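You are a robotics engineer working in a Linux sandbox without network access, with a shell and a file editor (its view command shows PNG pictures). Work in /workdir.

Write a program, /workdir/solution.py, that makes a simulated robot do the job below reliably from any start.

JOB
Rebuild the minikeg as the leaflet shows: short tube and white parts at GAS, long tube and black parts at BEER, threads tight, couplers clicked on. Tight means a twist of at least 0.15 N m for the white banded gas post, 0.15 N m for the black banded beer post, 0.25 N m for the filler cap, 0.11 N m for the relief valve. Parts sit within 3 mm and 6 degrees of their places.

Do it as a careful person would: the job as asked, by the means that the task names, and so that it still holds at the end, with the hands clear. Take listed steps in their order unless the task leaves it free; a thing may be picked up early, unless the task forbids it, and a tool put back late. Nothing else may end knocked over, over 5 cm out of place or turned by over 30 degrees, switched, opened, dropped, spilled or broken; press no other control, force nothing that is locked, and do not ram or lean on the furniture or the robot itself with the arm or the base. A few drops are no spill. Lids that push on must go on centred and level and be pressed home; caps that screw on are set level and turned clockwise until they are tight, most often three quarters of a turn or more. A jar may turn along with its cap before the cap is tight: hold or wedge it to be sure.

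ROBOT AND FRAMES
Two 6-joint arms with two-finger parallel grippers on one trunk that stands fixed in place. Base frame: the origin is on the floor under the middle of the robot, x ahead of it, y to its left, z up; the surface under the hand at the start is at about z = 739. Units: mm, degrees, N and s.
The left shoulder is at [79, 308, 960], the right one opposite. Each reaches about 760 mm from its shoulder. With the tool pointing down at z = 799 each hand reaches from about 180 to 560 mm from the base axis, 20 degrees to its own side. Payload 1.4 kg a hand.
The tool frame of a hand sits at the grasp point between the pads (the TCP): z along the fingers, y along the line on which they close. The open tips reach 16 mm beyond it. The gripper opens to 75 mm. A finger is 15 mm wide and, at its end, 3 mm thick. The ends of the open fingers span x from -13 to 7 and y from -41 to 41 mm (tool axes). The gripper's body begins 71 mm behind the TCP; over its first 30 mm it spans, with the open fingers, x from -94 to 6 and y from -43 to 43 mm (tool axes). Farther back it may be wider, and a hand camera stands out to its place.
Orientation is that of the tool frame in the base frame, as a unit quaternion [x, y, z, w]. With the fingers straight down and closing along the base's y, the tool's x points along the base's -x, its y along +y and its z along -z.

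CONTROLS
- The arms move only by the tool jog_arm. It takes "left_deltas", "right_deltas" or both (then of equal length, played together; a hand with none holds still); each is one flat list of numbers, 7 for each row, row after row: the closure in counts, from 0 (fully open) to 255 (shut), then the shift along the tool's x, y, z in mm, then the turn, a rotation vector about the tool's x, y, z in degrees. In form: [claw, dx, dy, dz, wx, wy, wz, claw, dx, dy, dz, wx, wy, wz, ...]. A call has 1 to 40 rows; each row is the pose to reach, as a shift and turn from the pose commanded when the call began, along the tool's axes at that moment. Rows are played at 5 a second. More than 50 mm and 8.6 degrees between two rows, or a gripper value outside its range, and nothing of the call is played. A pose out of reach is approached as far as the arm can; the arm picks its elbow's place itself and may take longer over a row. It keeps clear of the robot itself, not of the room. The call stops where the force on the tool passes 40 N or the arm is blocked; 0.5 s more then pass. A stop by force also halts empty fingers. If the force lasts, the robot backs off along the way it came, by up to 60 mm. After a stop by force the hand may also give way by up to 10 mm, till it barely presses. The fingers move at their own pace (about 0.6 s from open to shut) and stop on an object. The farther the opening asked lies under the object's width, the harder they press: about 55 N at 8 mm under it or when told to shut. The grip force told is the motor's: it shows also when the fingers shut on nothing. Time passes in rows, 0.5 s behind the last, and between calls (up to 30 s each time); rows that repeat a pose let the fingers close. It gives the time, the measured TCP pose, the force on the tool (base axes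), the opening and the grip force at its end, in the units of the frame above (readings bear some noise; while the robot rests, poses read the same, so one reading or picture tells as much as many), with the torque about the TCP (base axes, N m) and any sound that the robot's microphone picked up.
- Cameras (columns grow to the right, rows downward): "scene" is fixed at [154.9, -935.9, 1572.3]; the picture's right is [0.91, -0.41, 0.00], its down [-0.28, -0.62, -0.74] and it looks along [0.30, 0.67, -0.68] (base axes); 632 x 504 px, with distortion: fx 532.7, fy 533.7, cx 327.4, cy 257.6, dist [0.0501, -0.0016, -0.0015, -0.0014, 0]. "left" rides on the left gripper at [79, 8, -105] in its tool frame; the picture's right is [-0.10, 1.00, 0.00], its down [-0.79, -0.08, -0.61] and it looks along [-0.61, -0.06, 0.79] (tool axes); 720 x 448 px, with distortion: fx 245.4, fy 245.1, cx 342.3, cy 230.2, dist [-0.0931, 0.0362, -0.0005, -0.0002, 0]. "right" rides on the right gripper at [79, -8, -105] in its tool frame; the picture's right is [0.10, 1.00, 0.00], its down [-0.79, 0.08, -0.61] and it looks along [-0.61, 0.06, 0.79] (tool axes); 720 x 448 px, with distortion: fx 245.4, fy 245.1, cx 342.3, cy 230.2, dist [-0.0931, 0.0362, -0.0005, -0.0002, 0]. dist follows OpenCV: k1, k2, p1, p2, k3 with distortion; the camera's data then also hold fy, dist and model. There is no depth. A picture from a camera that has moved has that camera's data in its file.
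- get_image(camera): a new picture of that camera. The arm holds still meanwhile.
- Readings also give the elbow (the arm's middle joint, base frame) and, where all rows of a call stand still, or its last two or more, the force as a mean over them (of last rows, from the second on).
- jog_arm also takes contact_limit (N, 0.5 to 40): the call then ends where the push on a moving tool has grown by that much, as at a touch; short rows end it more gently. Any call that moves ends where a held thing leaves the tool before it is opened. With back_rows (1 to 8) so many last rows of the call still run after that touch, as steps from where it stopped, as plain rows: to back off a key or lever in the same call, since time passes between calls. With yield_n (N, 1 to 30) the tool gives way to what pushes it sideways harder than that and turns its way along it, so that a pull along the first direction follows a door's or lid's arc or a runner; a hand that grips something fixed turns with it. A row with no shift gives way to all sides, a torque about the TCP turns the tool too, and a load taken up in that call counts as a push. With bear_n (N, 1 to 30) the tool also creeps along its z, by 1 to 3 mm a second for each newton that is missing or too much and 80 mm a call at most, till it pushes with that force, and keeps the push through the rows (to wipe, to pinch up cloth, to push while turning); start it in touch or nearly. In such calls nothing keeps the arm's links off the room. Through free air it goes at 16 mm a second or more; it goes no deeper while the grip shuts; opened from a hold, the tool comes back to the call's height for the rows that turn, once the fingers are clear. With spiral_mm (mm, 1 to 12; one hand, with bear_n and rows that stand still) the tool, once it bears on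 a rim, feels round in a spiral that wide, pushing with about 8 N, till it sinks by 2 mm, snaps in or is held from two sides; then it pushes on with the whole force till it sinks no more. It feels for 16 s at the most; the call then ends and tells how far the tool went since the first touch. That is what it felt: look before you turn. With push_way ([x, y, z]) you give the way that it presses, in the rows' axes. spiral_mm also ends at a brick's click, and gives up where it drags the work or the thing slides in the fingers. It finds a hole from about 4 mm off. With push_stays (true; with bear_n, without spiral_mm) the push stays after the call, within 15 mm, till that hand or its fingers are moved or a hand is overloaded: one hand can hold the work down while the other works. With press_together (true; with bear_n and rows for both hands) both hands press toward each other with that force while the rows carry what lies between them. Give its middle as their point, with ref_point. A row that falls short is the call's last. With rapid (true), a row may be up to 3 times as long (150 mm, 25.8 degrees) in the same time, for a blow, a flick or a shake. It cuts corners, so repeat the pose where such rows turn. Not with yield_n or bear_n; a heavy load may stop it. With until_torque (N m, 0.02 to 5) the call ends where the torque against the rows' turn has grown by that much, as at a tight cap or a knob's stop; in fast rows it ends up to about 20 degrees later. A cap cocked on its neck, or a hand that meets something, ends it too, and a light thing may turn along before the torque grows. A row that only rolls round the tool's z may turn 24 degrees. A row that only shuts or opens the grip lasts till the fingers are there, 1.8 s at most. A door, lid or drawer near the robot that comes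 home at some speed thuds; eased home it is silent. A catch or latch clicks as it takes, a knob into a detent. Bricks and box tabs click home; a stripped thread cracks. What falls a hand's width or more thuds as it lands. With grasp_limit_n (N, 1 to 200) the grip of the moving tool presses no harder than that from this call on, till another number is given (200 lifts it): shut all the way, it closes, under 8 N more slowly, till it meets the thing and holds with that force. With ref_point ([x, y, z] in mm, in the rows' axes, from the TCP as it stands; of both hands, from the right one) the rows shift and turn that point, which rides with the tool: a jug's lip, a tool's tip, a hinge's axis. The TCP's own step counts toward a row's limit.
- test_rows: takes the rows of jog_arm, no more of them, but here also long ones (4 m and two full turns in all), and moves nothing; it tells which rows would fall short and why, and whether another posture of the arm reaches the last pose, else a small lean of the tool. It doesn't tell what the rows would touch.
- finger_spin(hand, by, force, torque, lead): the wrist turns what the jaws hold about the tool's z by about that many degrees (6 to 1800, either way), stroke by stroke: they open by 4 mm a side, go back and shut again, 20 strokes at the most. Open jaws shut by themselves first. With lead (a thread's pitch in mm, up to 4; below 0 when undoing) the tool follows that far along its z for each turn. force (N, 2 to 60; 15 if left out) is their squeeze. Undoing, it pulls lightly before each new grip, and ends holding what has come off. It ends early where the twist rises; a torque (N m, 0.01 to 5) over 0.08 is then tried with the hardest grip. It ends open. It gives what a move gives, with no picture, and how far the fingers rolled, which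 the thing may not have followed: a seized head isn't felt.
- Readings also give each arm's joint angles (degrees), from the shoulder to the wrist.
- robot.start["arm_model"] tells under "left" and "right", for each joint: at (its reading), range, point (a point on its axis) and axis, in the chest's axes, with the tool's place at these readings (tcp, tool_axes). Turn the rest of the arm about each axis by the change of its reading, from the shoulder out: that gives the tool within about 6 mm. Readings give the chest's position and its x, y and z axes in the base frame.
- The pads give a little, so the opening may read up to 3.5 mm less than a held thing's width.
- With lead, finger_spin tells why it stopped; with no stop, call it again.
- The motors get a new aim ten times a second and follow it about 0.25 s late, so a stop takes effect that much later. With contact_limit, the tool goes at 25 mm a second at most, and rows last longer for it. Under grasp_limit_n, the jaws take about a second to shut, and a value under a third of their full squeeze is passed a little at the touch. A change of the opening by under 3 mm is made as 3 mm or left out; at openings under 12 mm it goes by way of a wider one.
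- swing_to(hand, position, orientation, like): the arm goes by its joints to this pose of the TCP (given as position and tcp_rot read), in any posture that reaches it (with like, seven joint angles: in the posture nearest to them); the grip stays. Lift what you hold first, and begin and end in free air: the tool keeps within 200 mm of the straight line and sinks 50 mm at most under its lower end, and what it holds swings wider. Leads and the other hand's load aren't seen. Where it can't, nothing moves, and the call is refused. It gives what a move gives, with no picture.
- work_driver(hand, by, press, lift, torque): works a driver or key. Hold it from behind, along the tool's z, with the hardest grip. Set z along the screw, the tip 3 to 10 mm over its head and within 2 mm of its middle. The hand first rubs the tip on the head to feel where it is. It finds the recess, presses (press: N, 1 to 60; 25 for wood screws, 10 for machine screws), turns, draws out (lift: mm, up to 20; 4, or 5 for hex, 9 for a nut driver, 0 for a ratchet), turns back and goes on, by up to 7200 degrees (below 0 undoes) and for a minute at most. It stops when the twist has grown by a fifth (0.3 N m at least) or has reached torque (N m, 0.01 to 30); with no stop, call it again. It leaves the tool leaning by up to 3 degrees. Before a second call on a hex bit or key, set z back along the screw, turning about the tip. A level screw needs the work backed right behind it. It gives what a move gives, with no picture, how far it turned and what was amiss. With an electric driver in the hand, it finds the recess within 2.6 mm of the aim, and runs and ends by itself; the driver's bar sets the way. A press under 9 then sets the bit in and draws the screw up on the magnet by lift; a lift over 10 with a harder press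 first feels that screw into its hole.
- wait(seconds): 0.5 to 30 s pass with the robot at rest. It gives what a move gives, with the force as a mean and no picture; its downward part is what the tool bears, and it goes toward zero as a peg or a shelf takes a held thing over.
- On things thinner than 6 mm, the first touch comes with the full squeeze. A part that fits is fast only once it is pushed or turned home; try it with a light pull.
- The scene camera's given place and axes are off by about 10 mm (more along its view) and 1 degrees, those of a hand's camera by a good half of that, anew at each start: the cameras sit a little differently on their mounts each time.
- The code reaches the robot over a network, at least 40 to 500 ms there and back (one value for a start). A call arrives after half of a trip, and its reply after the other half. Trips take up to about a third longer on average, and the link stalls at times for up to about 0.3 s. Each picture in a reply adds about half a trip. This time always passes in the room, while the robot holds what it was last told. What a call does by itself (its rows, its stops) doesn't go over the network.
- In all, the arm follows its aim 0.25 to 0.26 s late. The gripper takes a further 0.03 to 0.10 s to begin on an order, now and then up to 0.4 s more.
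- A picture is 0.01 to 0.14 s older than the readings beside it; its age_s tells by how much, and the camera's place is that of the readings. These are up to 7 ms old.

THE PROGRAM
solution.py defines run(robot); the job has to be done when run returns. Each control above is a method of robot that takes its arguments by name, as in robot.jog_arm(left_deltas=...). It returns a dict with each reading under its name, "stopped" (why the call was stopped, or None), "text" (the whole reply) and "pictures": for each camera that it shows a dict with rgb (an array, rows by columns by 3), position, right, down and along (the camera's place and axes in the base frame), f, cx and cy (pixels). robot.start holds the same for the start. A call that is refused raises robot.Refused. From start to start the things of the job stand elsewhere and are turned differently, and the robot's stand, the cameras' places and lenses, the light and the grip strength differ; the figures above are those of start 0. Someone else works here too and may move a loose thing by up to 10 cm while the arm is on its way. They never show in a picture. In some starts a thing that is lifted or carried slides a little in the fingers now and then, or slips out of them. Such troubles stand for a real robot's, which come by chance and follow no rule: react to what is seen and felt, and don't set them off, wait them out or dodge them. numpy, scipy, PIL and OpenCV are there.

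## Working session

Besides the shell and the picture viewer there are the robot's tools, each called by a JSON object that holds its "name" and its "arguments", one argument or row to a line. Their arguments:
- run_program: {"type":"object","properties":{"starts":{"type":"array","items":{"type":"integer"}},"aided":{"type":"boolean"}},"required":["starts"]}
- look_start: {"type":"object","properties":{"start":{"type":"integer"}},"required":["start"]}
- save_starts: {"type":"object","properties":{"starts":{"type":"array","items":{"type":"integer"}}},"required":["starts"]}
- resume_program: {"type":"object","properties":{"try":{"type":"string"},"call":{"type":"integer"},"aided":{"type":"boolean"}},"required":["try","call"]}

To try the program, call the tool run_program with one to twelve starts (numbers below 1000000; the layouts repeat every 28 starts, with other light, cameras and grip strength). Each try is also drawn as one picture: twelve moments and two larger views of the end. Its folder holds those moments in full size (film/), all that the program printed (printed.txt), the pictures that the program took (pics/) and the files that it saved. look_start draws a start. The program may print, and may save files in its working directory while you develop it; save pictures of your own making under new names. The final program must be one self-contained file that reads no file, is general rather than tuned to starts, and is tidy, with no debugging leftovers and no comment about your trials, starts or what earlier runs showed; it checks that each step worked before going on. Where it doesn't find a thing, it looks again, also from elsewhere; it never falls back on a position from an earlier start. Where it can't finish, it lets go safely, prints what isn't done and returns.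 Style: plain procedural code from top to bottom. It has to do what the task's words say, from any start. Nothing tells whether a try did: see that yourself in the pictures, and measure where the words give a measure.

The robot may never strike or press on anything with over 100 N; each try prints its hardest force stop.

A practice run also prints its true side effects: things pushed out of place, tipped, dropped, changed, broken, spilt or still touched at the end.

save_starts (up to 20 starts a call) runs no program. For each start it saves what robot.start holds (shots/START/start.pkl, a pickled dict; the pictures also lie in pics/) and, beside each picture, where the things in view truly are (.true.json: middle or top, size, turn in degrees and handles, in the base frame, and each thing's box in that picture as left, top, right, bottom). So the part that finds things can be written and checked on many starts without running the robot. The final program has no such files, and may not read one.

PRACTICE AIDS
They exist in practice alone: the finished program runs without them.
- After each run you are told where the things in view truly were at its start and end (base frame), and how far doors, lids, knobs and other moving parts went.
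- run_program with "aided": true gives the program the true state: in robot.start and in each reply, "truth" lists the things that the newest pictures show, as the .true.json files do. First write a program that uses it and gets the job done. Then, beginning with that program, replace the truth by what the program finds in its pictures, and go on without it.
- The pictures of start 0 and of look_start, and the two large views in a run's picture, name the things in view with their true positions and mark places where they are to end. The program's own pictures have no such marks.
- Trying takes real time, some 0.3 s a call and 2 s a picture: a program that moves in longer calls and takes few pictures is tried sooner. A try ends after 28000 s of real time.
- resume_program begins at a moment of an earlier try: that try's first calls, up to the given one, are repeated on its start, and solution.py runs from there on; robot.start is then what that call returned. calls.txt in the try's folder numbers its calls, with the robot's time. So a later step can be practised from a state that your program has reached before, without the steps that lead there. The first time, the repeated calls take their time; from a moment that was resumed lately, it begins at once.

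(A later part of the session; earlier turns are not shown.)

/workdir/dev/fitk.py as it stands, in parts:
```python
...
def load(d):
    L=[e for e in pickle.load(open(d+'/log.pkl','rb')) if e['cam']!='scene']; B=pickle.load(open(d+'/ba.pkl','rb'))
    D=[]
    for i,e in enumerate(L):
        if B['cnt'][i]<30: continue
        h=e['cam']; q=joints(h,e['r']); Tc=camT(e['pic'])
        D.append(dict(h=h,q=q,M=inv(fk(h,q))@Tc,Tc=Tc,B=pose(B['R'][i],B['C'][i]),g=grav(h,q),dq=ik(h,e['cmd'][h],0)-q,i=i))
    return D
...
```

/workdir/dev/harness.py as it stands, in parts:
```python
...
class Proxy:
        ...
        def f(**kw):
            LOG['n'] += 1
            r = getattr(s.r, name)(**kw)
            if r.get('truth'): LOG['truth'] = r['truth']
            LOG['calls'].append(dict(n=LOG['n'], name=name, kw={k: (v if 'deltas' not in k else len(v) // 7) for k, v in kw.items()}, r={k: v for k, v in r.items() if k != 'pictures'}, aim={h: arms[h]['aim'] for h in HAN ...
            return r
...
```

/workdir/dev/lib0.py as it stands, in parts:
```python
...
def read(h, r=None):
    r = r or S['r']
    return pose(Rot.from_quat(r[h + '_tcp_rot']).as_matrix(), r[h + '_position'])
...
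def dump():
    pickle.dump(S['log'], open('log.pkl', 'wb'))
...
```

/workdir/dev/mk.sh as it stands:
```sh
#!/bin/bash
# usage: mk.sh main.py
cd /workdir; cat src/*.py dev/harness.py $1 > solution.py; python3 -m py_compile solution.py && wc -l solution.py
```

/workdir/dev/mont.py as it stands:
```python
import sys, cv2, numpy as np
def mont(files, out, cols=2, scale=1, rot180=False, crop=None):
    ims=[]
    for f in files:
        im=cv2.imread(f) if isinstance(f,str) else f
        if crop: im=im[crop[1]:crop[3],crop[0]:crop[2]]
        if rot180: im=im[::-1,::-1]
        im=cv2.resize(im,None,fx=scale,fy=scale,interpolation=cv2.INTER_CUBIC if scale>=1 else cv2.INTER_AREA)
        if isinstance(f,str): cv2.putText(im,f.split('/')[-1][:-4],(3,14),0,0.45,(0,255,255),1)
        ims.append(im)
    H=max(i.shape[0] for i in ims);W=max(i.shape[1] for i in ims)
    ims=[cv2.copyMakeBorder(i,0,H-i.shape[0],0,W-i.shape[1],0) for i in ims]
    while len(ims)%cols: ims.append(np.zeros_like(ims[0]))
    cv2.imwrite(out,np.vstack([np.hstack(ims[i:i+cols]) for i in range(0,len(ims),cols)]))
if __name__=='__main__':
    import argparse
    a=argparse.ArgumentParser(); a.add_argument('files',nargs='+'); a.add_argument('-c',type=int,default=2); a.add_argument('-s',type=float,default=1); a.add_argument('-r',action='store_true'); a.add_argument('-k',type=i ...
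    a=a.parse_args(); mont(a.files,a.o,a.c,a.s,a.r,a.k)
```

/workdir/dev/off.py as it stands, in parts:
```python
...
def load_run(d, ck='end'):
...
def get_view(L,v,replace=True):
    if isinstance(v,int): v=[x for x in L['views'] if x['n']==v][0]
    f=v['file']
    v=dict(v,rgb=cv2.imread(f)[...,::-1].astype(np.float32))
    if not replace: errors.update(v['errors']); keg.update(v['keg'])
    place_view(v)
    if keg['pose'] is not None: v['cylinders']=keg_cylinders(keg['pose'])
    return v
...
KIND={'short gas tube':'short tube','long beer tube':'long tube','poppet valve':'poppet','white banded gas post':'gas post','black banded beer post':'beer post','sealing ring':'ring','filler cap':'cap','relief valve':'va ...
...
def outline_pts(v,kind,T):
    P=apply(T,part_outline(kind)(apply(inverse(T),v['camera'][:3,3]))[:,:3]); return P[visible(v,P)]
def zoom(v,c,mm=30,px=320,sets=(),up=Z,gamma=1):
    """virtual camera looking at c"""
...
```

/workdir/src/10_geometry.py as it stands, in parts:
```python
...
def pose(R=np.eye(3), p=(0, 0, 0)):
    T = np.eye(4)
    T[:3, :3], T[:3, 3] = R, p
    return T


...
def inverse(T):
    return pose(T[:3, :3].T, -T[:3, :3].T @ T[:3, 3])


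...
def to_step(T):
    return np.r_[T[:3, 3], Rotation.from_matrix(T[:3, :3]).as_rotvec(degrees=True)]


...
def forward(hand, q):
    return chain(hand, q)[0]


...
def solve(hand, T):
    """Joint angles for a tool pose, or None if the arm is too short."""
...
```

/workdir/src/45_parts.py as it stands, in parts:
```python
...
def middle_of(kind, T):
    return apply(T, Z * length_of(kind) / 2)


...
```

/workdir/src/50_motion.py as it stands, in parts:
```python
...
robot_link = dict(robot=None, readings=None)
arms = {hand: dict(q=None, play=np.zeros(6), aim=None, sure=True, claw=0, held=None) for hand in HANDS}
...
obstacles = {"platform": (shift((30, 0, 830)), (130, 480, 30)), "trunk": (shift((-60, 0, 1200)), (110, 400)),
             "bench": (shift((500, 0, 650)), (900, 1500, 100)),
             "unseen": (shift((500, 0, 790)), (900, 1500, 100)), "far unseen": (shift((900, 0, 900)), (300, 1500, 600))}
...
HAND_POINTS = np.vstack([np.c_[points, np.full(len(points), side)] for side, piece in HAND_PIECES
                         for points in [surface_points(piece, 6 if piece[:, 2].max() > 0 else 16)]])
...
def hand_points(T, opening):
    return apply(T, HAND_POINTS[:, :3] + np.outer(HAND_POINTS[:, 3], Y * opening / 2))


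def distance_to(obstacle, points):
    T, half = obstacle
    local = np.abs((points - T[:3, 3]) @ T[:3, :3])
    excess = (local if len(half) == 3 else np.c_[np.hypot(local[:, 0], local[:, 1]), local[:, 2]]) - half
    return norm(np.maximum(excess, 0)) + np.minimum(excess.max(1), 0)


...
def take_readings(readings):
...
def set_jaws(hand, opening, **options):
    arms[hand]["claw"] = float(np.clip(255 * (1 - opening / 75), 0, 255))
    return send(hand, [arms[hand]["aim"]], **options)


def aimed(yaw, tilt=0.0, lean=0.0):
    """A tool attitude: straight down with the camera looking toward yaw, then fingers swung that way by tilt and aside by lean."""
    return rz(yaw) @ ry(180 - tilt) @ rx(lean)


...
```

```bash
cd /workdir; cat > dev/vf.py <<'E'
# show logged fits: vf.py run mm n n n
exec(open('/workdir/dev/off.py').read())
L=load_run(sys.argv[1]); mm=float(sys.argv[2]); ims=[]
for n in map(int,sys.argv[3:]):
    fs=[f for f in L['fits'] if f['n']==n]; f=max(fs,key=lambda f:f['fit']['match']); k=f['kind']; T=f['fit']['pose']
    for m,cam in f['views']:
        v=dict(get_view(L,m,False),camera=cam)
        ims.append(zoom(v,middle_of(k,T),mm,400,[outline_pts(v,k,T)[::2]],gamma=.8))
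        print(m,[(t['centre'],t['yaw'],t['tilt']) for t in v['truth'] or [] if KIND.get(t['name'])==k],middle_of(k,T),f['fit']['match'])
mont(ims,'tmp/a.png',4)
E
OMP_NUM_THREADS=1 python3 dev/vf.py 022_start4 55 404 485 498 523 533; python3 - <<'E'
import pickle
L=pickle.load(open('/workdir/runs/022_start4/log.pkl','rb'))
for c in L['calls'][:14]: print(c['n'],c['name'],c['kw'],c['r'].get('left_position'),c['r'].get('left_force'),c['r'].get('stopped'),[l for l in c['r']['text'].split('\n') if not l.startswith(('left_','right_','chest','clock'))][:3])
E
```

```text
404 [([145.0, 60.0, 755.0], -19.0, 100)] [180.51  13.76 756.35] 0.19992643593254822
482 [([255.0, -87.0, 746.0], 152.0, 0)] [254.27 -84.5  748.95] 0.795920017019364
485 [([255.0, -87.0, 746.0], 152.0, 0)] [254.27 -84.5  748.95] 0.795920017019364
497 [([321.0, 44.0, 908.0], -50.0, 2)] [314.93  47.88 908.  ] 0.37828756446655776
498 [([321.0, 44.0, 908.0], -50.0, 2)] [314.93  47.88 908.  ] 0.37828756446655776
520 [([348.0, -189.0, 756.0], -153.0, 0)] [ 349.66 -184.2   756.52] 0.5965202861579122
523 [([348.0, -189.0, 756.0], -153.0, 0)] [ 349.66 -184.2   756.52] 0.5965202861579122
532 [([319.0, 42.0, 918.0], -113.0, 2)] [315.19  44.72 919.31] 0.5644403279208344
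533 [([319.0, 42.0, 918.0], -113.0, 2)] [315.19  44.72 919.31] 0.5644403279208344
400 jog_arm {'left_deltas': 7} [364.1, 104.7, 946.6] [-1.1, -0.4, -1.7] None ["left joints allow a turn about the tool's z of: [40.0, -200.0]"]
401 jog_arm {'left_deltas': 1} [364.2, 104.3, 948.1] [-1.7, 0.8, -2.6] None ["left joints allow a turn about the tool's z of: [40.0, -200.0]"]
402 jog_arm {'left_deltas': 1} [364.2, 104.2, 948.1] [-0.1, 0.2, -2.5] None ["left joints allow a turn about the tool's z of: [40.0, -200.0]"]
403 jog_arm {'left_deltas': 12, 'rapid': True} [194.5, -18.0, 808.5] [1.3, -1.9, 1.1] None ["left joints allow a turn about the tool's z of: [20.0, -90.0]"]
404 get_image {'camera': 'left'} None None None ['taken']
405 jog_arm {'left_deltas': 1} [194.0, -18.2, 808.4] [0.0, 1.1, 0.8] None ["left joints allow a turn about the tool's z of: [60.0, -90.0]"]
406 jog_arm {'left_deltas': 5} [182.6, -10.5, 793.4] [5.1, -6.6, -2.0] None ["left hand out of reach, approached as far as the arm can: row 3 (row 3: the arm would meet the robot's body; short by 6.0 mm and 0.0 degrees)", "left joints allow a turn about the tool's z of: [0.0, -40.0]"]
407 jog_arm {'left_deltas': 9} [176.7, -3.4, 778.2] [4.4, -5.1, -0.8] None ["left hand out of reach, approached as far as the arm can: row 5 (row 5: the arm would meet the robot's body; short by 4.0 mm and 0.0 degrees)", "left joints allow a turn about the tool's z of: [0.0, -50.0]"]
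408 jog_arm {'left_deltas': 2} [176.7, -3.4, 778.1] [3.7, -3.9, -1.4] None ["left hand out of reach, approached as far as the arm can: row 1 (row 1: the arm would meet the robot's body; short by 16.0 mm and 5.0 degrees)", "left joints allow a turn about the tool's z of: [0.0, -50.0]"]
409 jog_arm {'left_deltas': 2} [176.7, -3.4, 778.1] [4.1, -4.1, -1.3] None ["left hand out of reach, approached as far as the arm can: row 1 (row 1: the arm would meet the robot's body; short by 7.0 mm and 2.0 degrees)", "left joints allow a turn about the tool's z of: [0.0, -50.0]"]
410 jog_arm {'left_deltas': 2} [176.7, -3.4, 778.1] [3.6, -4.4, -1.5] None ["left hand out of reach, approached as far as the arm can: row 1 (row 1: the arm would meet the robot's body; short by 7.0 mm and 2.0 degrees)", "left joints allow a turn about the tool's z of: [0.0, -50.0]"]
411 jog_arm {'left_deltas': 2} [176.7, -3.4, 778.1] [4.7, -5.0, -1.5] None ["left hand out of reach, approached as far as the arm can: row 1 (row 1: the arm would meet the robot's body; short by 7.0 mm and 2.0 degrees)", "left joints allow a turn about the tool's z of: [0.0, -50.0]"]
412 jog_arm {'left_deltas': 1, 'grasp_limit_n': 30} [176.6, -3.4, 778.1] [1.9, -2.1, -1.1] None ["left joints allow a turn about the tool's z of: [50.0, -90.0]"]
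413 jog_arm {'left_deltas': 7} [203.7, -25.1, 837.5] [0.1, 0.4, -2.0] None ["left joints allow a turn about the tool's z of: [150.0, -90.0]"]
```

View /workdir/tmp/a.png

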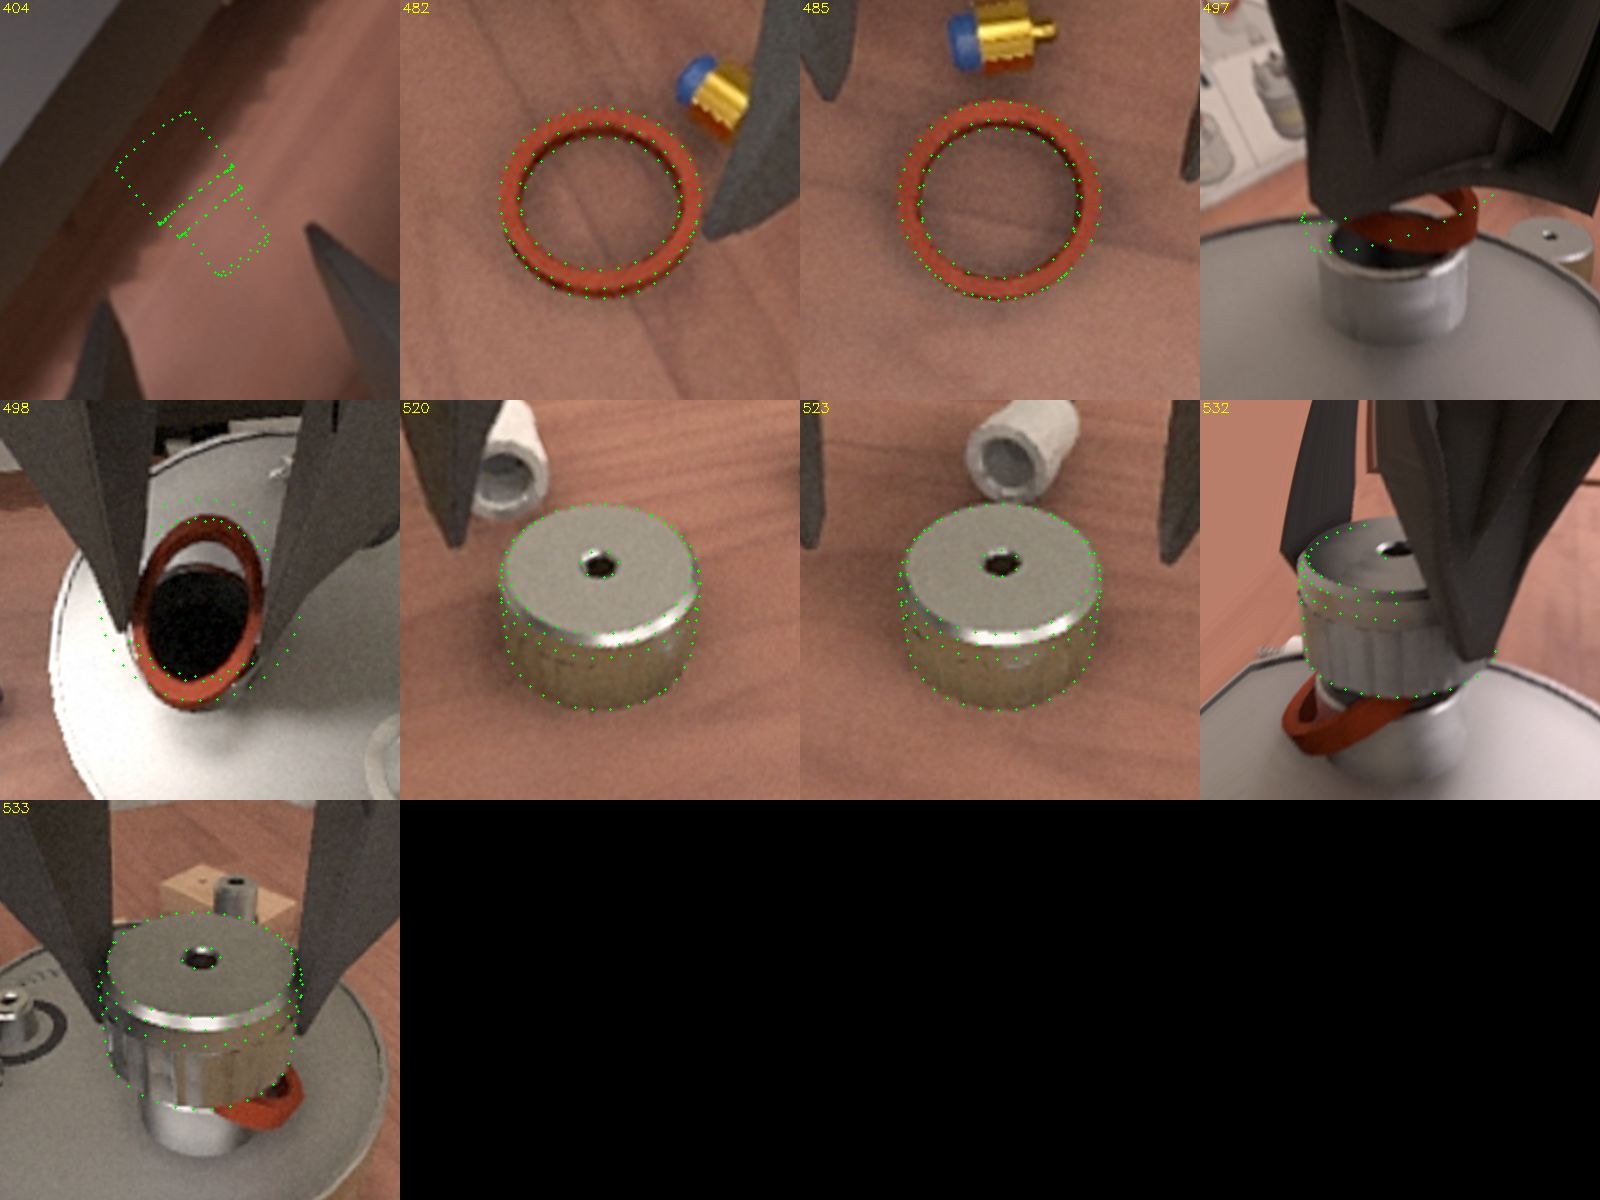

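```bash
cd /workdir; cat > dev/m6.py <<'E'
def main(robot):
    robot_link['robot']=robot; take_readings(robot.start); out=[]
    for op in (40,0):
      for hand in ('right',):
        set_jaws(hand,op)
        for yaw,tilt,lean in [(0,0,0),(0,-15,0),(0,-25,0),(0,-35,0),(90,0,0),(90,0,20),(90,0,-20),(90,0,-40),(90,0,-55),(130,40,0),(150,50,0),(170,50,0),(120,30,-30),(-40,-30,0)]:
          for z in (750,):
            R=aimed(yaw,tilt,lean); back=inverse(forward(hand,arms[hand]['aim']))
            Ts=[pose(aimed(yaw/2),(320,-130,900)),pose(R,(320,-130,800)),pose(R,(300,-130,z))]+[pose(R,(x,-130,z)) for x in range(290,109,-5)]
            r=robot.test_rows(**{hand+'_deltas':np.ravel([np.r_[arms[hand]['claw'],to_step(back@T)] for T in Ts]).tolist()})
            out.append((hand,op,yaw,tilt,lean,z,r['text'],{k:v for k,v in r.items() if k not in('text','pictures')}))
    pickle.dump(out,open('probe.pkl','wb'))
E
dev/mk.sh dev/m6.py
```

```text
1489 solution.py
```

{"name": "run_program", "arguments": {
  "starts": [10,6],
  "aided": true
}}

```text
start 10: the program ran to its end; ended at 11 s after 30 calls; force stops 0; side effects: none; picture: runs/023_start10/film.png
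truly, at the start (base frame, mm): minikeg middle [414.0, -147.0, 817.0], turned 162.0 degrees; short gas tube middle [563.0, 1.0, 767.0], turned -124.0 degrees; poppet valve middle [393.0, -1.0, 755.0], turned -98.0 degrees; long beer tube middle [445.0, 134.0, 812.0], turned -97.0 degrees; poppet valve middle [159.0, -70.0, 755.0], turned -22.0 degrees; sealing ring middle [184.0, -393.0, 745.0], turned -26.0 degrees; white banded gas post middle [245.0, 54.0, 754.0], turned 0.0 degrees; gas coupler middle [349.0, -378.0, 755.0], turned -20.0 degrees; black banded beer post middle [153.0, -130.0, 754.0], turned 115.0 degrees; beer coupler middle [441.0, -433.0, 755.0], turned -164.0 degrees; filler cap middle [249.0, -196.0, 755.0], turned 117.0 degrees; relief valve middle [310.0, 115.0, 752.0], turned -124.0 degrees; parts block middle [355.0, 102.0, 750.0], turned -96.0 degrees; tube rack middle [442.0, 102.0, 759.0], turned -97.0 degrees; leaflet middle [627.0, -483.0, 874.0], turned -96.0 degrees
truly, at the end (base frame, mm): minikeg middle [414.0, -147.0, 817.0], turned 162.0 degrees; short gas tube middle [563.0, 1.0, 767.0], turned -124.0 degrees; poppet valve middle [393.0, -1.0, 755.0], turned -98.0 degrees; long beer tube middle [445.0, 134.0, 812.0], turned -97.0 degrees; poppet valve middle [159.0, -70.0, 755.0], turned -22.0 degrees; sealing ring middle [184.0, -393.0, 745.0], turned -26.0 degrees; white banded gas post middle [245.0, 54.0, 754.0], turned 0.0 degrees; gas coupler middle [349.0, -378.0, 755.0], turned -20.0 degrees; black banded beer post middle [153.0, -130.0, 754.0], turned 115.0 degrees; beer coupler middle [441.0, -433.0, 755.0], turned -164.0 degrees; filler cap middle [249.0, -196.0, 755.0], turned 117.0 degrees; relief valve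 middle [310.0, 115.0, 752.0], turned -124.0 degrees; parts block middle [355.0, 102.0, 750.0], turned -96.0 degrees; tube rack middle [442.0, 102.0, 759.0], turned -97.0 degrees; leaflet middle [627.0, -483.0, 874.0], turned -96.0 degrees
cpu 0 real 14 calls 30

start 6: the program ran to its end; ended at 13 s after 30 calls; force stops 0; side effects: none; picture: runs/023_start6/film.png
truly, at the start (base frame, mm): minikeg middle [344.0, -79.0, 812.0], turned 111.0 degrees; short gas tube middle [570.0, 8.0, 762.0], turned 16.0 degrees; poppet valve middle [486.0, -11.0, 749.0], turned -137.0 degrees; long beer tube middle [478.0, 216.0, 807.0], turned -89.0 degrees; poppet valve middle [270.0, 286.0, 749.0], turned 18.0 degrees; sealing ring middle [247.0, -296.0, 740.0], turned 80.0 degrees; white banded gas post middle [626.0, 195.0, 748.0], turned 25.0 degrees; gas coupler middle [541.0, -96.0, 749.0], turned 36.0 degrees; black banded beer post middle [401.0, 335.0, 748.0], turned -53.0 degrees; beer coupler middle [414.0, -350.0, 749.0], turned -12.0 degrees; filler cap middle [416.0, -424.0, 750.0], turned -83.0 degrees; relief valve middle [200.0, 252.0, 746.0], turned -6.0 degrees; parts block middle [368.0, 180.0, 745.0], turned -91.0 degrees; tube rack middle [479.0, 184.0, 754.0], turned -89.0 degrees
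truly, at the end (base frame, mm): minikeg middle [344.0, -79.0, 812.0], turned 111.0 degrees; short gas tube middle [570.0, 8.0, 762.0], turned 16.0 degrees; poppet valve middle [486.0, -11.0, 749.0], turned -137.0 degrees; long beer tube middle [478.0, 216.0, 807.0], turned -89.0 degrees; poppet valve middle [270.0, 286.0, 749.0], turned 18.0 degrees; sealing ring middle [247.0, -296.0, 740.0], turned 80.0 degrees; white banded gas post middle [626.0, 195.0, 748.0], turned 25.0 degrees; gas coupler middle [541.0, -96.0, 749.0], turned 36.0 degrees; black banded beer post middle [401.0, 335.0, 748.0], turned -53.0 degrees; beer coupler middle [414.0, -350.0, 749.0], turned -12.0 degrees; filler cap middle [416.0, -424.0, 750.0], turned -83.0 degrees; relief valve middle [200.0, 252.0, 746.0], turned -6.0 degrees; parts block middle [368.0, 180.0, 745.0], turned -91.0 degrees; tube rack middle [479.0, 184.0, 754.0], turned -89.0 degrees
cpu 0 real 14 calls 30
```

```bash
cd /workdir; python3 - <<'E'
import pickle
o=pickle.load(open('/workdir/runs/023_start10/probe.pkl','rb'))
for x in o[:3]: print(x[:6],x[6][:700],str(x[7])[:300])
E
```

```text
('right', 40, 0, 0, 0, 750) right hand would fall short: row 12, 13, 14, 15, 16, 17, 18, 19, 20, 21, 22, 23, 24, 25, 26, 27, 28, 29, 30, 31, 32, 33, 34, 35, 36, 37, 38, 39, 40 (row 12: the arm would meet the robot's body; short by 4.0 mm and 0.0 degrees; no clear posture reaches the last pose from here) {'stopped': None, 'right hand would fall short': "row 12, 13, 14, 15, 16, 17, 18, 19, 20, 21, 22, 23, 24, 25, 26, 27, 28, 29, 30, 31, 32, 33, 34, 35, 36, 37, 38, 39, 40 (row 12: the arm would meet the robot's body; short by 4.0 mm and 0.0 degrees; no clear posture reaches the last pose from here)", 
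('right', 40, 0, -15, 0, 750) right hand would fall short: row 31, 32, 33, 34, 35, 36, 37, 38, 39, 40 (row 31: the arm would meet the robot's body; short by 4.0 mm and 0.0 degrees; no clear posture reaches the last pose from here) {'stopped': None, 'right hand would fall short': "row 31, 32, 33, 34, 35, 36, 37, 38, 39, 40 (row 31: the arm would meet the robot's body; short by 4.0 mm and 0.0 degrees; no clear posture reaches the last pose from here)", 'truth': [{'name': 'minikeg', 'centre': [414.0, -147.0, 817.0], 'size': [174
('right', 40, 0, -25, 0, 750) right hand would fall short: row 33, 34, 35, 36, 37, 38, 39, 40 (row 33: the arm would meet the robot's body; short by 7.0 mm and 0.0 degrees; no clear posture reaches the last pose from here) {'stopped': None, 'right hand would fall short': "row 33, 34, 35, 36, 37, 38, 39, 40 (row 33: the arm would meet the robot's body; short by 7.0 mm and 0.0 degrees; no clear posture reaches the last pose from here)", 'truth': [{'name': 'minikeg', 'centre': [414.0, -147.0, 817.0], 'size': [174.0, 171.
```

```bash
cd /workdir; cat > dev/p5.py <<'E'
exec(open('/workdir/dev/off.py').read())
import re
O=[pickle.load(open('/workdir/runs/023_start%d/probe.pkl'%s,'rb')) for s in (10,6)]
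for a,b in zip(*O):
    hand,op,yaw,tilt,lean,z=a[:6]; xs=[]
    for t in (a[6],b[6]):
        m=re.search(r'\(row (\d+): (.*?); short by ([\d.]+)',t); xs.append(290-5*(int(m[1])-4)+float(m[3]) if m else 0)
    if not m: print(a[:6],'free'); continue
    T=pose(aimed(yaw,tilt,lean),(xs[0],-130,z)); H=hand_points(T,op); d=distance_to(obstacles['platform'],H); q=solve(hand,T)
    f=HAND_POINTS[:,2]>-50; body=(HAND_POINTS[:,3]==0)&(HAND_POINTS[:,0]<10)
    print(a[1:5],xs,m[1],m[2][:25],'dist %.0f'%d.min(),HAND_POINTS[d.argmin()].round(),'fingers %.0f'%d[f].min(),'body %.0f'%d[body].min(),None if q is None else q.round())
E
python3 dev/p5.py | tr -s ' '
```

```text
(40, 0, 0, 0) [254.0, 253.0] 13 the arm would meet the ro dist 1 [ 96. -19. -111. 0.] fingers 87 body 86 [ 36. 28. 130. 23. 0. 36.]
(40, 0, -15, 0) [159.0, 160.0] 31 the arm would meet the ro dist 5 [ 8. 0. -53. -1.] fingers 5 body 7 [ 43. 28. 137. 26. -10. 42.]
(40, 0, -25, 0) [152.0, 151.0] 33 the arm would meet the ro dist 7 [ 7. -2. -47. -1.] fingers 7 body 10 [ 40. 35. 131. 33. -16. 37.]
(40, 0, -35, 0) [141.0, 141.0] 35 the arm would meet the ro dist 5 [ 8. 0. -53. -1.] fingers 8 body 9 [ 39. 43. 126. 40. -21. 33.]
(40, 90, 0, 0) [210.0, 209.0] 21 the arm would meet the ro dist 3 [-94. 27. -71. 1.] fingers 9 body 7 [ 55. 23. 138. 19. -0. -35.]
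(40, 90, 0, 20) [366.0, 234.0] 16 the arm would meet the ro dist 126 [ -32. 30. -175. 0.] fingers 152 body 126 [ 41. 32. 126. 6. 13. -51.]
(40, 90, 0, -20) [189.0, 189.0] 25 the arm would meet the ro dist 3 [-94. 27. -53. 1.] fingers 7 body 9 [ 49. 31. 128. 34. -15. -43.]
(40, 90, 0, -40) [172.0, 173.0] 29 the arm would meet the ro dist 7 [-48. 15. -32. 1.] fingers 7 body 18 [ 44. 44. 116. 51. -27. -53.]
(40, 90, 0, -55) [327.0, 327.0] 2 joint 4 at its end (1 is dist 146 [ 4. 3. 16. 1.] fingers 146 body 191 [ 28. 84. 43. 105. -23. -73.]
(40, 130, 40, 0) [222.0, 222.0] 19 the arm would meet the ro dist 2 [-94. 27. -53. 1.] fingers 19 body 8 [ 29. 25. 141. 24. -39. -105.]
(40, 150, 50, 0) [321.0, 321.0] 2 joint 6 at its end (1 is dist 120 [-94. 27. -53. 1.] fingers 137 body 127 [ 19. 52. 95. 71. -35. -143.]
(40, 170, 50, 0) [334.0, 334.0] 2 joint 6 at its end (1 is dist 146 [-94. 27. -53. 1.] fingers 157 body 152 [ 22. 60. 79. 86. -24. -158.]
(40, 120, 30, -30) [197.0, 197.0] 24 the arm would meet the ro dist 1 [-94. 27. -53. 1.] fingers 15 body 8 [ 39. 38. 121. 51. -30. -98.]
(40, -40, -30, 0) [178.0, 177.0] 28 the arm would meet the ro dist 3 [ 8. -27. -53. -1.] fingers 10 body 8 [ 24. 33. 141. 20. -27. 60.]
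(0, 0, 0, 0) [254.0, 253.0] 13 the arm would meet the ro dist 1 [ 96. -19. -111. 0.] fingers 87 body 86 [ 36. 28. 130. 23. 0. 36.]
(0, 0, -15, 0) [159.0, 160.0] 31 the arm would meet the ro dist 5 [ 8. 0. -53. -1.] fingers 5 body 7 [ 43. 28. 137. 26. -10. 42.]
(0, 0, -25, 0) [152.0, 151.0] 33 the arm would meet the ro dist 7 [ 7. -2. -47. -1.] fingers 7 body 10 [ 40. 35. 131. 33. -16. 37.]
(0, 0, -35, 0) [141.0, 141.0] 35 the arm would meet the ro dist 5 [ 8. 0. -53. -1.] fingers 8 body 9 [ 39. 43. 126. 40. -21. 33.]
(0, 90, 0, 0) [207.0, 207.0] 22 the arm would meet the ro dist 4 [ -94. 43. -101. 0.] fingers 26 body 4 [ 56. 23. 138. 19. -0. -34.]
(0, 90, 0, 20) [366.0, 234.0] 16 the arm would meet the ro dist 126 [ -32. 30. -175. 0.] fingers 170 body 126 [ 41. 32. 126. 6. 13. -51.]
(0, 90, 0, -20) [181.0, 180.0] 27 the arm would meet the ro dist 1 [-94. 43. -60. 0.] fingers 18 body 1 [ 50. 30. 129. 33. -15. -41.]
(0, 90, 0, -40) [151.0, 151.0] 33 the arm would meet the ro dist -3 [-94. 43. -60. 0.] fingers 6 body -3 [ 47. 42. 120. 47. -28. -50.]
(0, 90, 0, -55) [327.0, 327.0] 2 joint 4 at its end (1 is dist 162 [ 4. 3. 16. 1.] fingers 162 body 191 [ 28. 84. 43. 105. -23. -73.]
(0, 130, 40, 0) [208.0, 208.0] 21 the arm would meet the ro dist -4 [-94. 43. -60. 0.] fingers 20 body -4 [ 30. 23. 144. 21. -39. -103.]
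(0, 150, 50, 0) [321.0, 321.0] 2 joint 6 at its end (1 is dist 127 [-94. 43. -60. 0.] fingers 147 body 127 [ 19. 52. 95. 71. -35. -143.]
(0, 170, 50, 0) [334.0, 334.0] 2 joint 6 at its end (1 is dist 150 [-94. 27. -53. 1.] fingers 161 body 152 [ 22. 60. 79. 86. -24. -158.]
(0, 120, 30, -30) [184.0, 184.0] 26 the arm would meet the ro dist 1 [-94. 43. -60. 0.] fingers 14 body 1 [ 41. 37. 124. 48. -31. -96.]
(0, -40, -30, 0) [164.0, 164.0] 30 the arm would meet the ro dist -6 [ 8. -43. -60. 0.] fingers 10 body -6 [ 25. 32. 144. 17. -27. 62.]
```

```bash
cd /workdir; ls; wc -l src/* dev/*; cat src/10_geometry.py src/20_hand.py
```

```text
__pycache__
dev
pics
runs
shots
solution.py
src
start0
tmp
   151 src/10_geometry.py
    96 src/20_hand.py
   142 src/30_edges.py
   125 src/40_keg.py
    96 src/45_parts.py
   266 src/50_motion.py
   121 src/60_survey.py
   244 src/70_pick.py
   135 src/80_place.py
    70 dev/ba.py
    28 dev/c1.py
    33 dev/c2.py
    15 dev/e1.py
    23 dev/e2.py
    24 dev/e3.py
    11 dev/e4.py
    24 dev/e5.py
    12 dev/e6.py
    24 dev/e7.py
     4 dev/ed.py
    60 dev/f1.py
    36 dev/fitk.py
    14 dev/fr.py
   101 dev/harness.py
    36 dev/k1.py
    44 dev/k2.py
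   122 dev/lib0.py
     5 dev/m1.py
     7 dev/m2.py
    15 dev/m3.py
    16 dev/m4.py
    10 dev/m5.py
    12 dev/m6.py
     3 dev/mk.sh
    18 dev/mont.py
    17 dev/n1.py
    67 dev/off.py
    12 dev/p1.py
    29 dev/p2.py
    13 dev/p3.py
    25 dev/p4.py
    11 dev/p5.py
    16 dev/plot.py
    16 dev/r1.py
     6 dev/r2.py
    13 dev/s1.py
    21 dev/s2.py
    35 dev/s3.py
    10 dev/t1.py
    11 dev/v1.py
    17 dev/v2.py
    18 dev/v3.py
    15 dev/v4.py
    16 dev/v5.py
    17 dev/v6.py
    10 dev/vf.py
  2538 total
import itertools

import cv2
import numpy as np
from scipy.spatial import ConvexHull
from scipy.spatial.transform import Rotation

HANDS = ("left", "right")
OTHER = {"left": "right", "right": "left"}
MIRROR = {"left": -1, "right": 1}
X, Y, Z = np.eye(3)
RANDOM = np.random.default_rng(0)


# ---------------------------------------------------------------- geometry

def unit(v):
    v = np.asarray(v, float)
    return v / (np.linalg.norm(v, axis=-1, keepdims=True) + 1e-12)


def norm(v):
    return np.linalg.norm(v, axis=-1)


def cos_sin(degrees):
    return np.cos(np.radians(degrees)), np.sin(np.radians(degrees))


def rx(degrees):
    c, s = cos_sin(degrees)
    return np.array([[1, 0, 0], [0, c, -s], [0, s, c]])


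def ry(degrees):
    c, s = cos_sin(degrees)
    return np.array([[c, 0, s], [0, 1, 0], [-s, 0, c]])


def rz(degrees):
    c, s = cos_sin(degrees)
    return np.array([[c, -s, 0], [s, c, 0], [0, 0, 1]])


def pose(R=np.eye(3), p=(0, 0, 0)):
    T = np.eye(4)
    T[:3, :3], T[:3, 3] = R, p
    return T


def shift(p):
    return pose(p=p)


def inverse(T):
    return pose(T[:3, :3].T, -T[:3, :3].T @ T[:3, 3])


def apply(T, points):
    return np.asarray(points, float) @ T[:3, :3].T + T[:3, 3]


def from_step(step):
    """The pose for a shift in mm and a rotation vector in degrees."""
    return pose(cv2.Rodrigues(np.radians(np.asarray(step[3:], float)))[0], step[:3])


def to_step(T):
    return np.r_[T[:3, 3], Rotation.from_matrix(T[:3, :3]).as_rotvec(degrees=True)]


def heading(v):
    return np.degrees(np.arctan2(v[1], v[0]))


def angle(a, b):
    return np.degrees(np.arccos(np.clip(unit(a) @ unit(b), -1, 1)))


def wrap(degrees):
    return (degrees + 180) % 360 - 180


def turn_onto(a, b):
    """The least rotation that takes direction a to direction b."""
    return from_step(np.r_[0, 0, 0, unit(np.cross(a, b)) * angle(a, b)])[:3, :3]


def corners(xs, ys, zs):
    return np.array(list(itertools.product(xs, ys, zs)), float)


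# ---------------------------------------------------------------- kinematics

# Joint angles are counted as on the right arm; the left arm is its mirror image.
ARM_BASE = {"left": np.array([60, 300, 960.0]), "right": np.array([60, -300, 960.0])}
SHOULDER, UPPER_ARM, FOREARM, FOREARM_BEND, WRIST = 20.0, 264.0, 252.24, 13.76, 74.0
WRIST_TO_TCP = np.array([44.0, 0.0, 166.4])
JOINT_MIN = np.array([-120, -45, 26, -88, -80, -118.0])
JOINT_MAX = np.array([120, 118, 172, 88, 80, 118.0])
LINK_WEIGHTS = np.array([14.4, 9.6, 4.6, 3.9, 6.9])


def chain(hand, q):
    """The tool's pose, and a point and the axis of each joint."""
    base = rz(q[0])
    shoulder = ARM_BASE[hand] + base[:, 0] * SHOULDER
    elbow = shoulder + base @ ry(q[1])[:, 2] * UPPER_ARM
    wrist = elbow + base @ ry(q[1] + q[2] - FOREARM_BEND)[:, 2] * FOREARM
    link = base @ ry(q[1] + q[2] + q[3])
    cuff = wrist + link[:, 2] * WRIST
    R = link @ rx(q[4]) @ rz(q[5])
    points = np.array([ARM_BASE[hand], shoulder, elbow, wrist, cuff, cuff])
    axes = np.array([Z, base[:, 1], base[:, 1], base[:, 1], link[:, 0], R[:, 2]])
    return pose(R, cuff + R @ WRIST_TO_TCP), points, axes


def forward(hand, q):
    return chain(hand, q)[0]


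def within_limits(q, margin):
    return np.all(q > JOINT_MIN + margin) and np.all(q < JOINT_MAX - margin)


def solve(hand, T):
    """Joint angles for a tool pose, or None if the arm is too short."""
    cuff = T[:3, 3] - T[:3, :3] @ WRIST_TO_TCP - ARM_BASE[hand]
    q1 = heading(cuff)
    R = rz(-q1) @ T[:3, :3]
    pitch = np.degrees(np.arctan2(R[0, 2], R[2, 2])) % 360
    q5 = np.degrees(np.arcsin(np.clip(-R[1, 2], -1, 1)))
    q6 = heading((ry(pitch) @ rx(q5)).T @ R[:, 0])
    c, s = cos_sin(pitch)
    out, up = np.hypot(*cuff[:2]) - SHOULDER - WRIST * s, cuff[2] - WRIST * c
    cosine = (out ** 2 + up ** 2 - UPPER_ARM ** 2 - FOREARM ** 2) / (2 * UPPER_ARM * FOREARM)
    if abs(cosine) >= 1:
        return None
    bend = np.arccos(cosine)
    q2 = np.degrees(np.arctan2(out, up) - np.arctan2(FOREARM * np.sin(bend), UPPER_ARM + FOREARM * cosine))
    q3 = np.degrees(bend) + FOREARM_BEND
    return np.array([q1, q2, q3, pitch - q2 - q3, q5, q6])


def gravity_torque(hand, q):
    T, points, axes = chain(hand, q)
    middles = np.vstack([(points[1:4] + points[2:5]) / 2, points[4] + np.outer([30, 80], T[:3, 2])])
    arms = middles[None] - points[:, None]
    lever = arms[..., 0] * axes[:, 1:2] - arms[..., 1] * axes[:, 0:1]
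    return np.triu(lever, -1) @ LINK_WEIGHTS / 1000


# ---------------------------------------------------------------- the hands and where they truly are

CAMERA_MOUNT = {"left": from_step([78.93, 7.53, -103.81, -28.44, -31.41, 91.75]),
                "right": from_step([78.15, -6.80, -104.14, -30.55, -27.73, 81.10])}
# Sections through a finger in tool axes: z, front x, back x, thickness.
FINGER = np.array([[16.3, 4.3, -10.8, 3.4], [6.3, 4.7, -19.8, 4.9], [-3.7, 5.1, -26.5, 6.2], [-13.7, 5.6, -32.9, 7.9],
                   [-23.7, 6.0, -39.3, 11.8], [-33.7, 6.4, -45.9, 15.4], [-43.7, 6.8, -53.2, 19.2], [-53.7, 7.2, -70.0, 22.6]])
# An arm's errors, six numbers each: joint offsets, joint sag per N m, the step of its foot, the step of its camera.
ERROR_MEAN = np.array([[0, 0, 0, 2.2, 0, 0], [0, 0.04, 0.1, 0.3, 0.3, 0], [0] * 6, [0] * 6])
ERROR_SPREAD = np.array([[1, 1, 1, 2, 2, 2.5], [0.001, 0.02, 0.08, 0.3, 0.3, 0.001], [3, 3, 3, 0.5, 1, 0.01],
                         [3.5, 3.5, 7.5, 0.45, 0.45, 0.45]])
errors = {hand: ERROR_MEAN.copy() for hand in HANDS}


def tool_at(hand, q, error=None):
    """Where the tool truly is when the motors read q."""
    offset, sag, foot, _ = errors[hand] if error is None else error
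    return shift(ARM_BASE[hand]) @ from_step(foot) @ shift(-ARM_BASE[hand]) @ forward(hand, q + offset + sag * gravity_torque(hand, q))


def joints_for(hand, T, margin=6.0):
    """What the motors read when the tool truly is at T, or None if that is out of reach."""
    offset, sag, foot, _ = errors[hand]
    q = solve(hand, shift(ARM_BASE[hand]) @ inverse(from_step(foot)) @ shift(-ARM_BASE[hand]) @ T)
    if q is None or not within_limits(q, margin - 8):
        return None
    q = q - offset - sag * gravity_torque(hand, q - offset)
    return q if within_limits(q, margin) else None


def mount(hand, error=None):
    return CAMERA_MOUNT[hand] @ from_step((errors[hand] if error is None else error)[3])


def finger_piece(first, last, side):
    return np.vstack([corners((front, back), (0, side * thick), [z]) for z, front, back, thick in FINGER[first:last + 1]])


# Convex pieces of a hand: the side of the finger that they ride on (0: none), and their corners.
HAND_PIECES = [(side, piece) for side in (-1, 1) for piece in
               (finger_piece(0, 3, side), finger_piece(3, 7, side), corners((-94, 8), (0, side * 27), (-71, -53)))]
HAND_PIECES += [(0, corners((-94, 8), (-43, 43), (-101, -60))), (0, corners((-74, -14), (-30, 30), (-200, -101))),
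                (0, corners((-14, 76), (-11, 11), (-128, -114))), (0, apply(pose(ry(-38), (87.5, 0, -118)), corners((-11, 11), (-19, 19), (-12, 12))))]
HAND_PLANES = [(side, np.unique(ConvexHull(piece).equations.round(5), axis=0)) for side, piece in HAND_PIECES]


def hand_hulls(tool, gap, margin):
    return [(tool @ shift(Y * side * gap / 2), planes, margin) for side, planes in HAND_PLANES]


def finger_outline(hand, gap):
    """The fingers' edges as the hand's own camera sees them."""
    rows = [line([7.5, MIRROR[hand] * -10 - 8, -60.2], [7.5, MIRROR[hand] * -10 + 8, -60.2], -1, 1.5)] if gap > 70 else []
    for side in (-1, 1):
        z, front, back, thick = FINGER.T
        outer = np.c_[front, side * (gap / 2 + thick), z]
        inner = np.c_[back, side * (gap / 2 + 1.3) + 0 * z, z]
        rows += [line(a, b, -side) for a, b in zip(outer, outer[1:])]
        rows += [line(a, b, side) for a, b in zip(inner, inner[1:-1]) if gap > 30]
        rows.append(line([front[0], side * (gap / 2 + 1.2) - 0.5, z[0]], [front[0], side * (gap / 2 + 1.2) + 0.5, z[0]], -1, 0.3))
    return np.vstack(rows)


def make_view(name, picture, joints, gaps):
    """A picture together with the arms' state when it was taken."""
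    U, _, V = np.linalg.svd(np.c_[picture["right"], picture["down"], picture["along"]])
    view = dict(name=name, rgb=picture["rgb"].astype(np.float32), camera=pose(U @ V, picture["position"]), cylinders=[],
                lens={key: np.asarray(picture[key], float) for key in ("f", "fy", "cx", "cy", "dist")}, q=joints, gap=gaps)
    view["faint"] = 2.0 + 0.04 * float(np.median(view["rgb"][::8, ::8]))
    return place_view(view)


def place_view(view):
    """Puts the view's camera and the hands that block it where the calibration says they were."""
    view["hulls"] = []
    for hand in HANDS:
        tool = tool_at(hand, view["q"][hand])
        if hand == view["name"]:
            view["camera"] = tool @ mount(hand)
            view["hulls"] += hand_hulls(tool, view["gap"][hand], 0.5)[:-2]
        else:
            view["hulls"] += hand_hulls(tool, view["gap"][hand], 1.0)
    return view


def read_joints(hand, readings):
    """The motors' angles, sharpened by the tool pose that is read with them."""
    a, sign = readings[hand + "_joint angles"], MIRROR[hand]
    q = np.array([sign * a[0], a[1], a[3], a[4], sign * (a[5] - 90), sign * a[6]])
    T, points, axes = chain(hand, q)
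    J = np.r_[np.radians(np.cross(axes, T[:3, 3] - points)).T, axes.T, np.eye(6)]
    turn = Rotation.from_quat(readings[hand + "_tcp_rot"]) * Rotation.from_matrix(T[:3, :3].T)
    miss = np.r_[readings[hand + "_position"] - T[:3, 3], turn.as_rotvec(degrees=True), np.zeros(6)]
    return q + np.linalg.lstsq(J, miss, rcond=None)[0]
```

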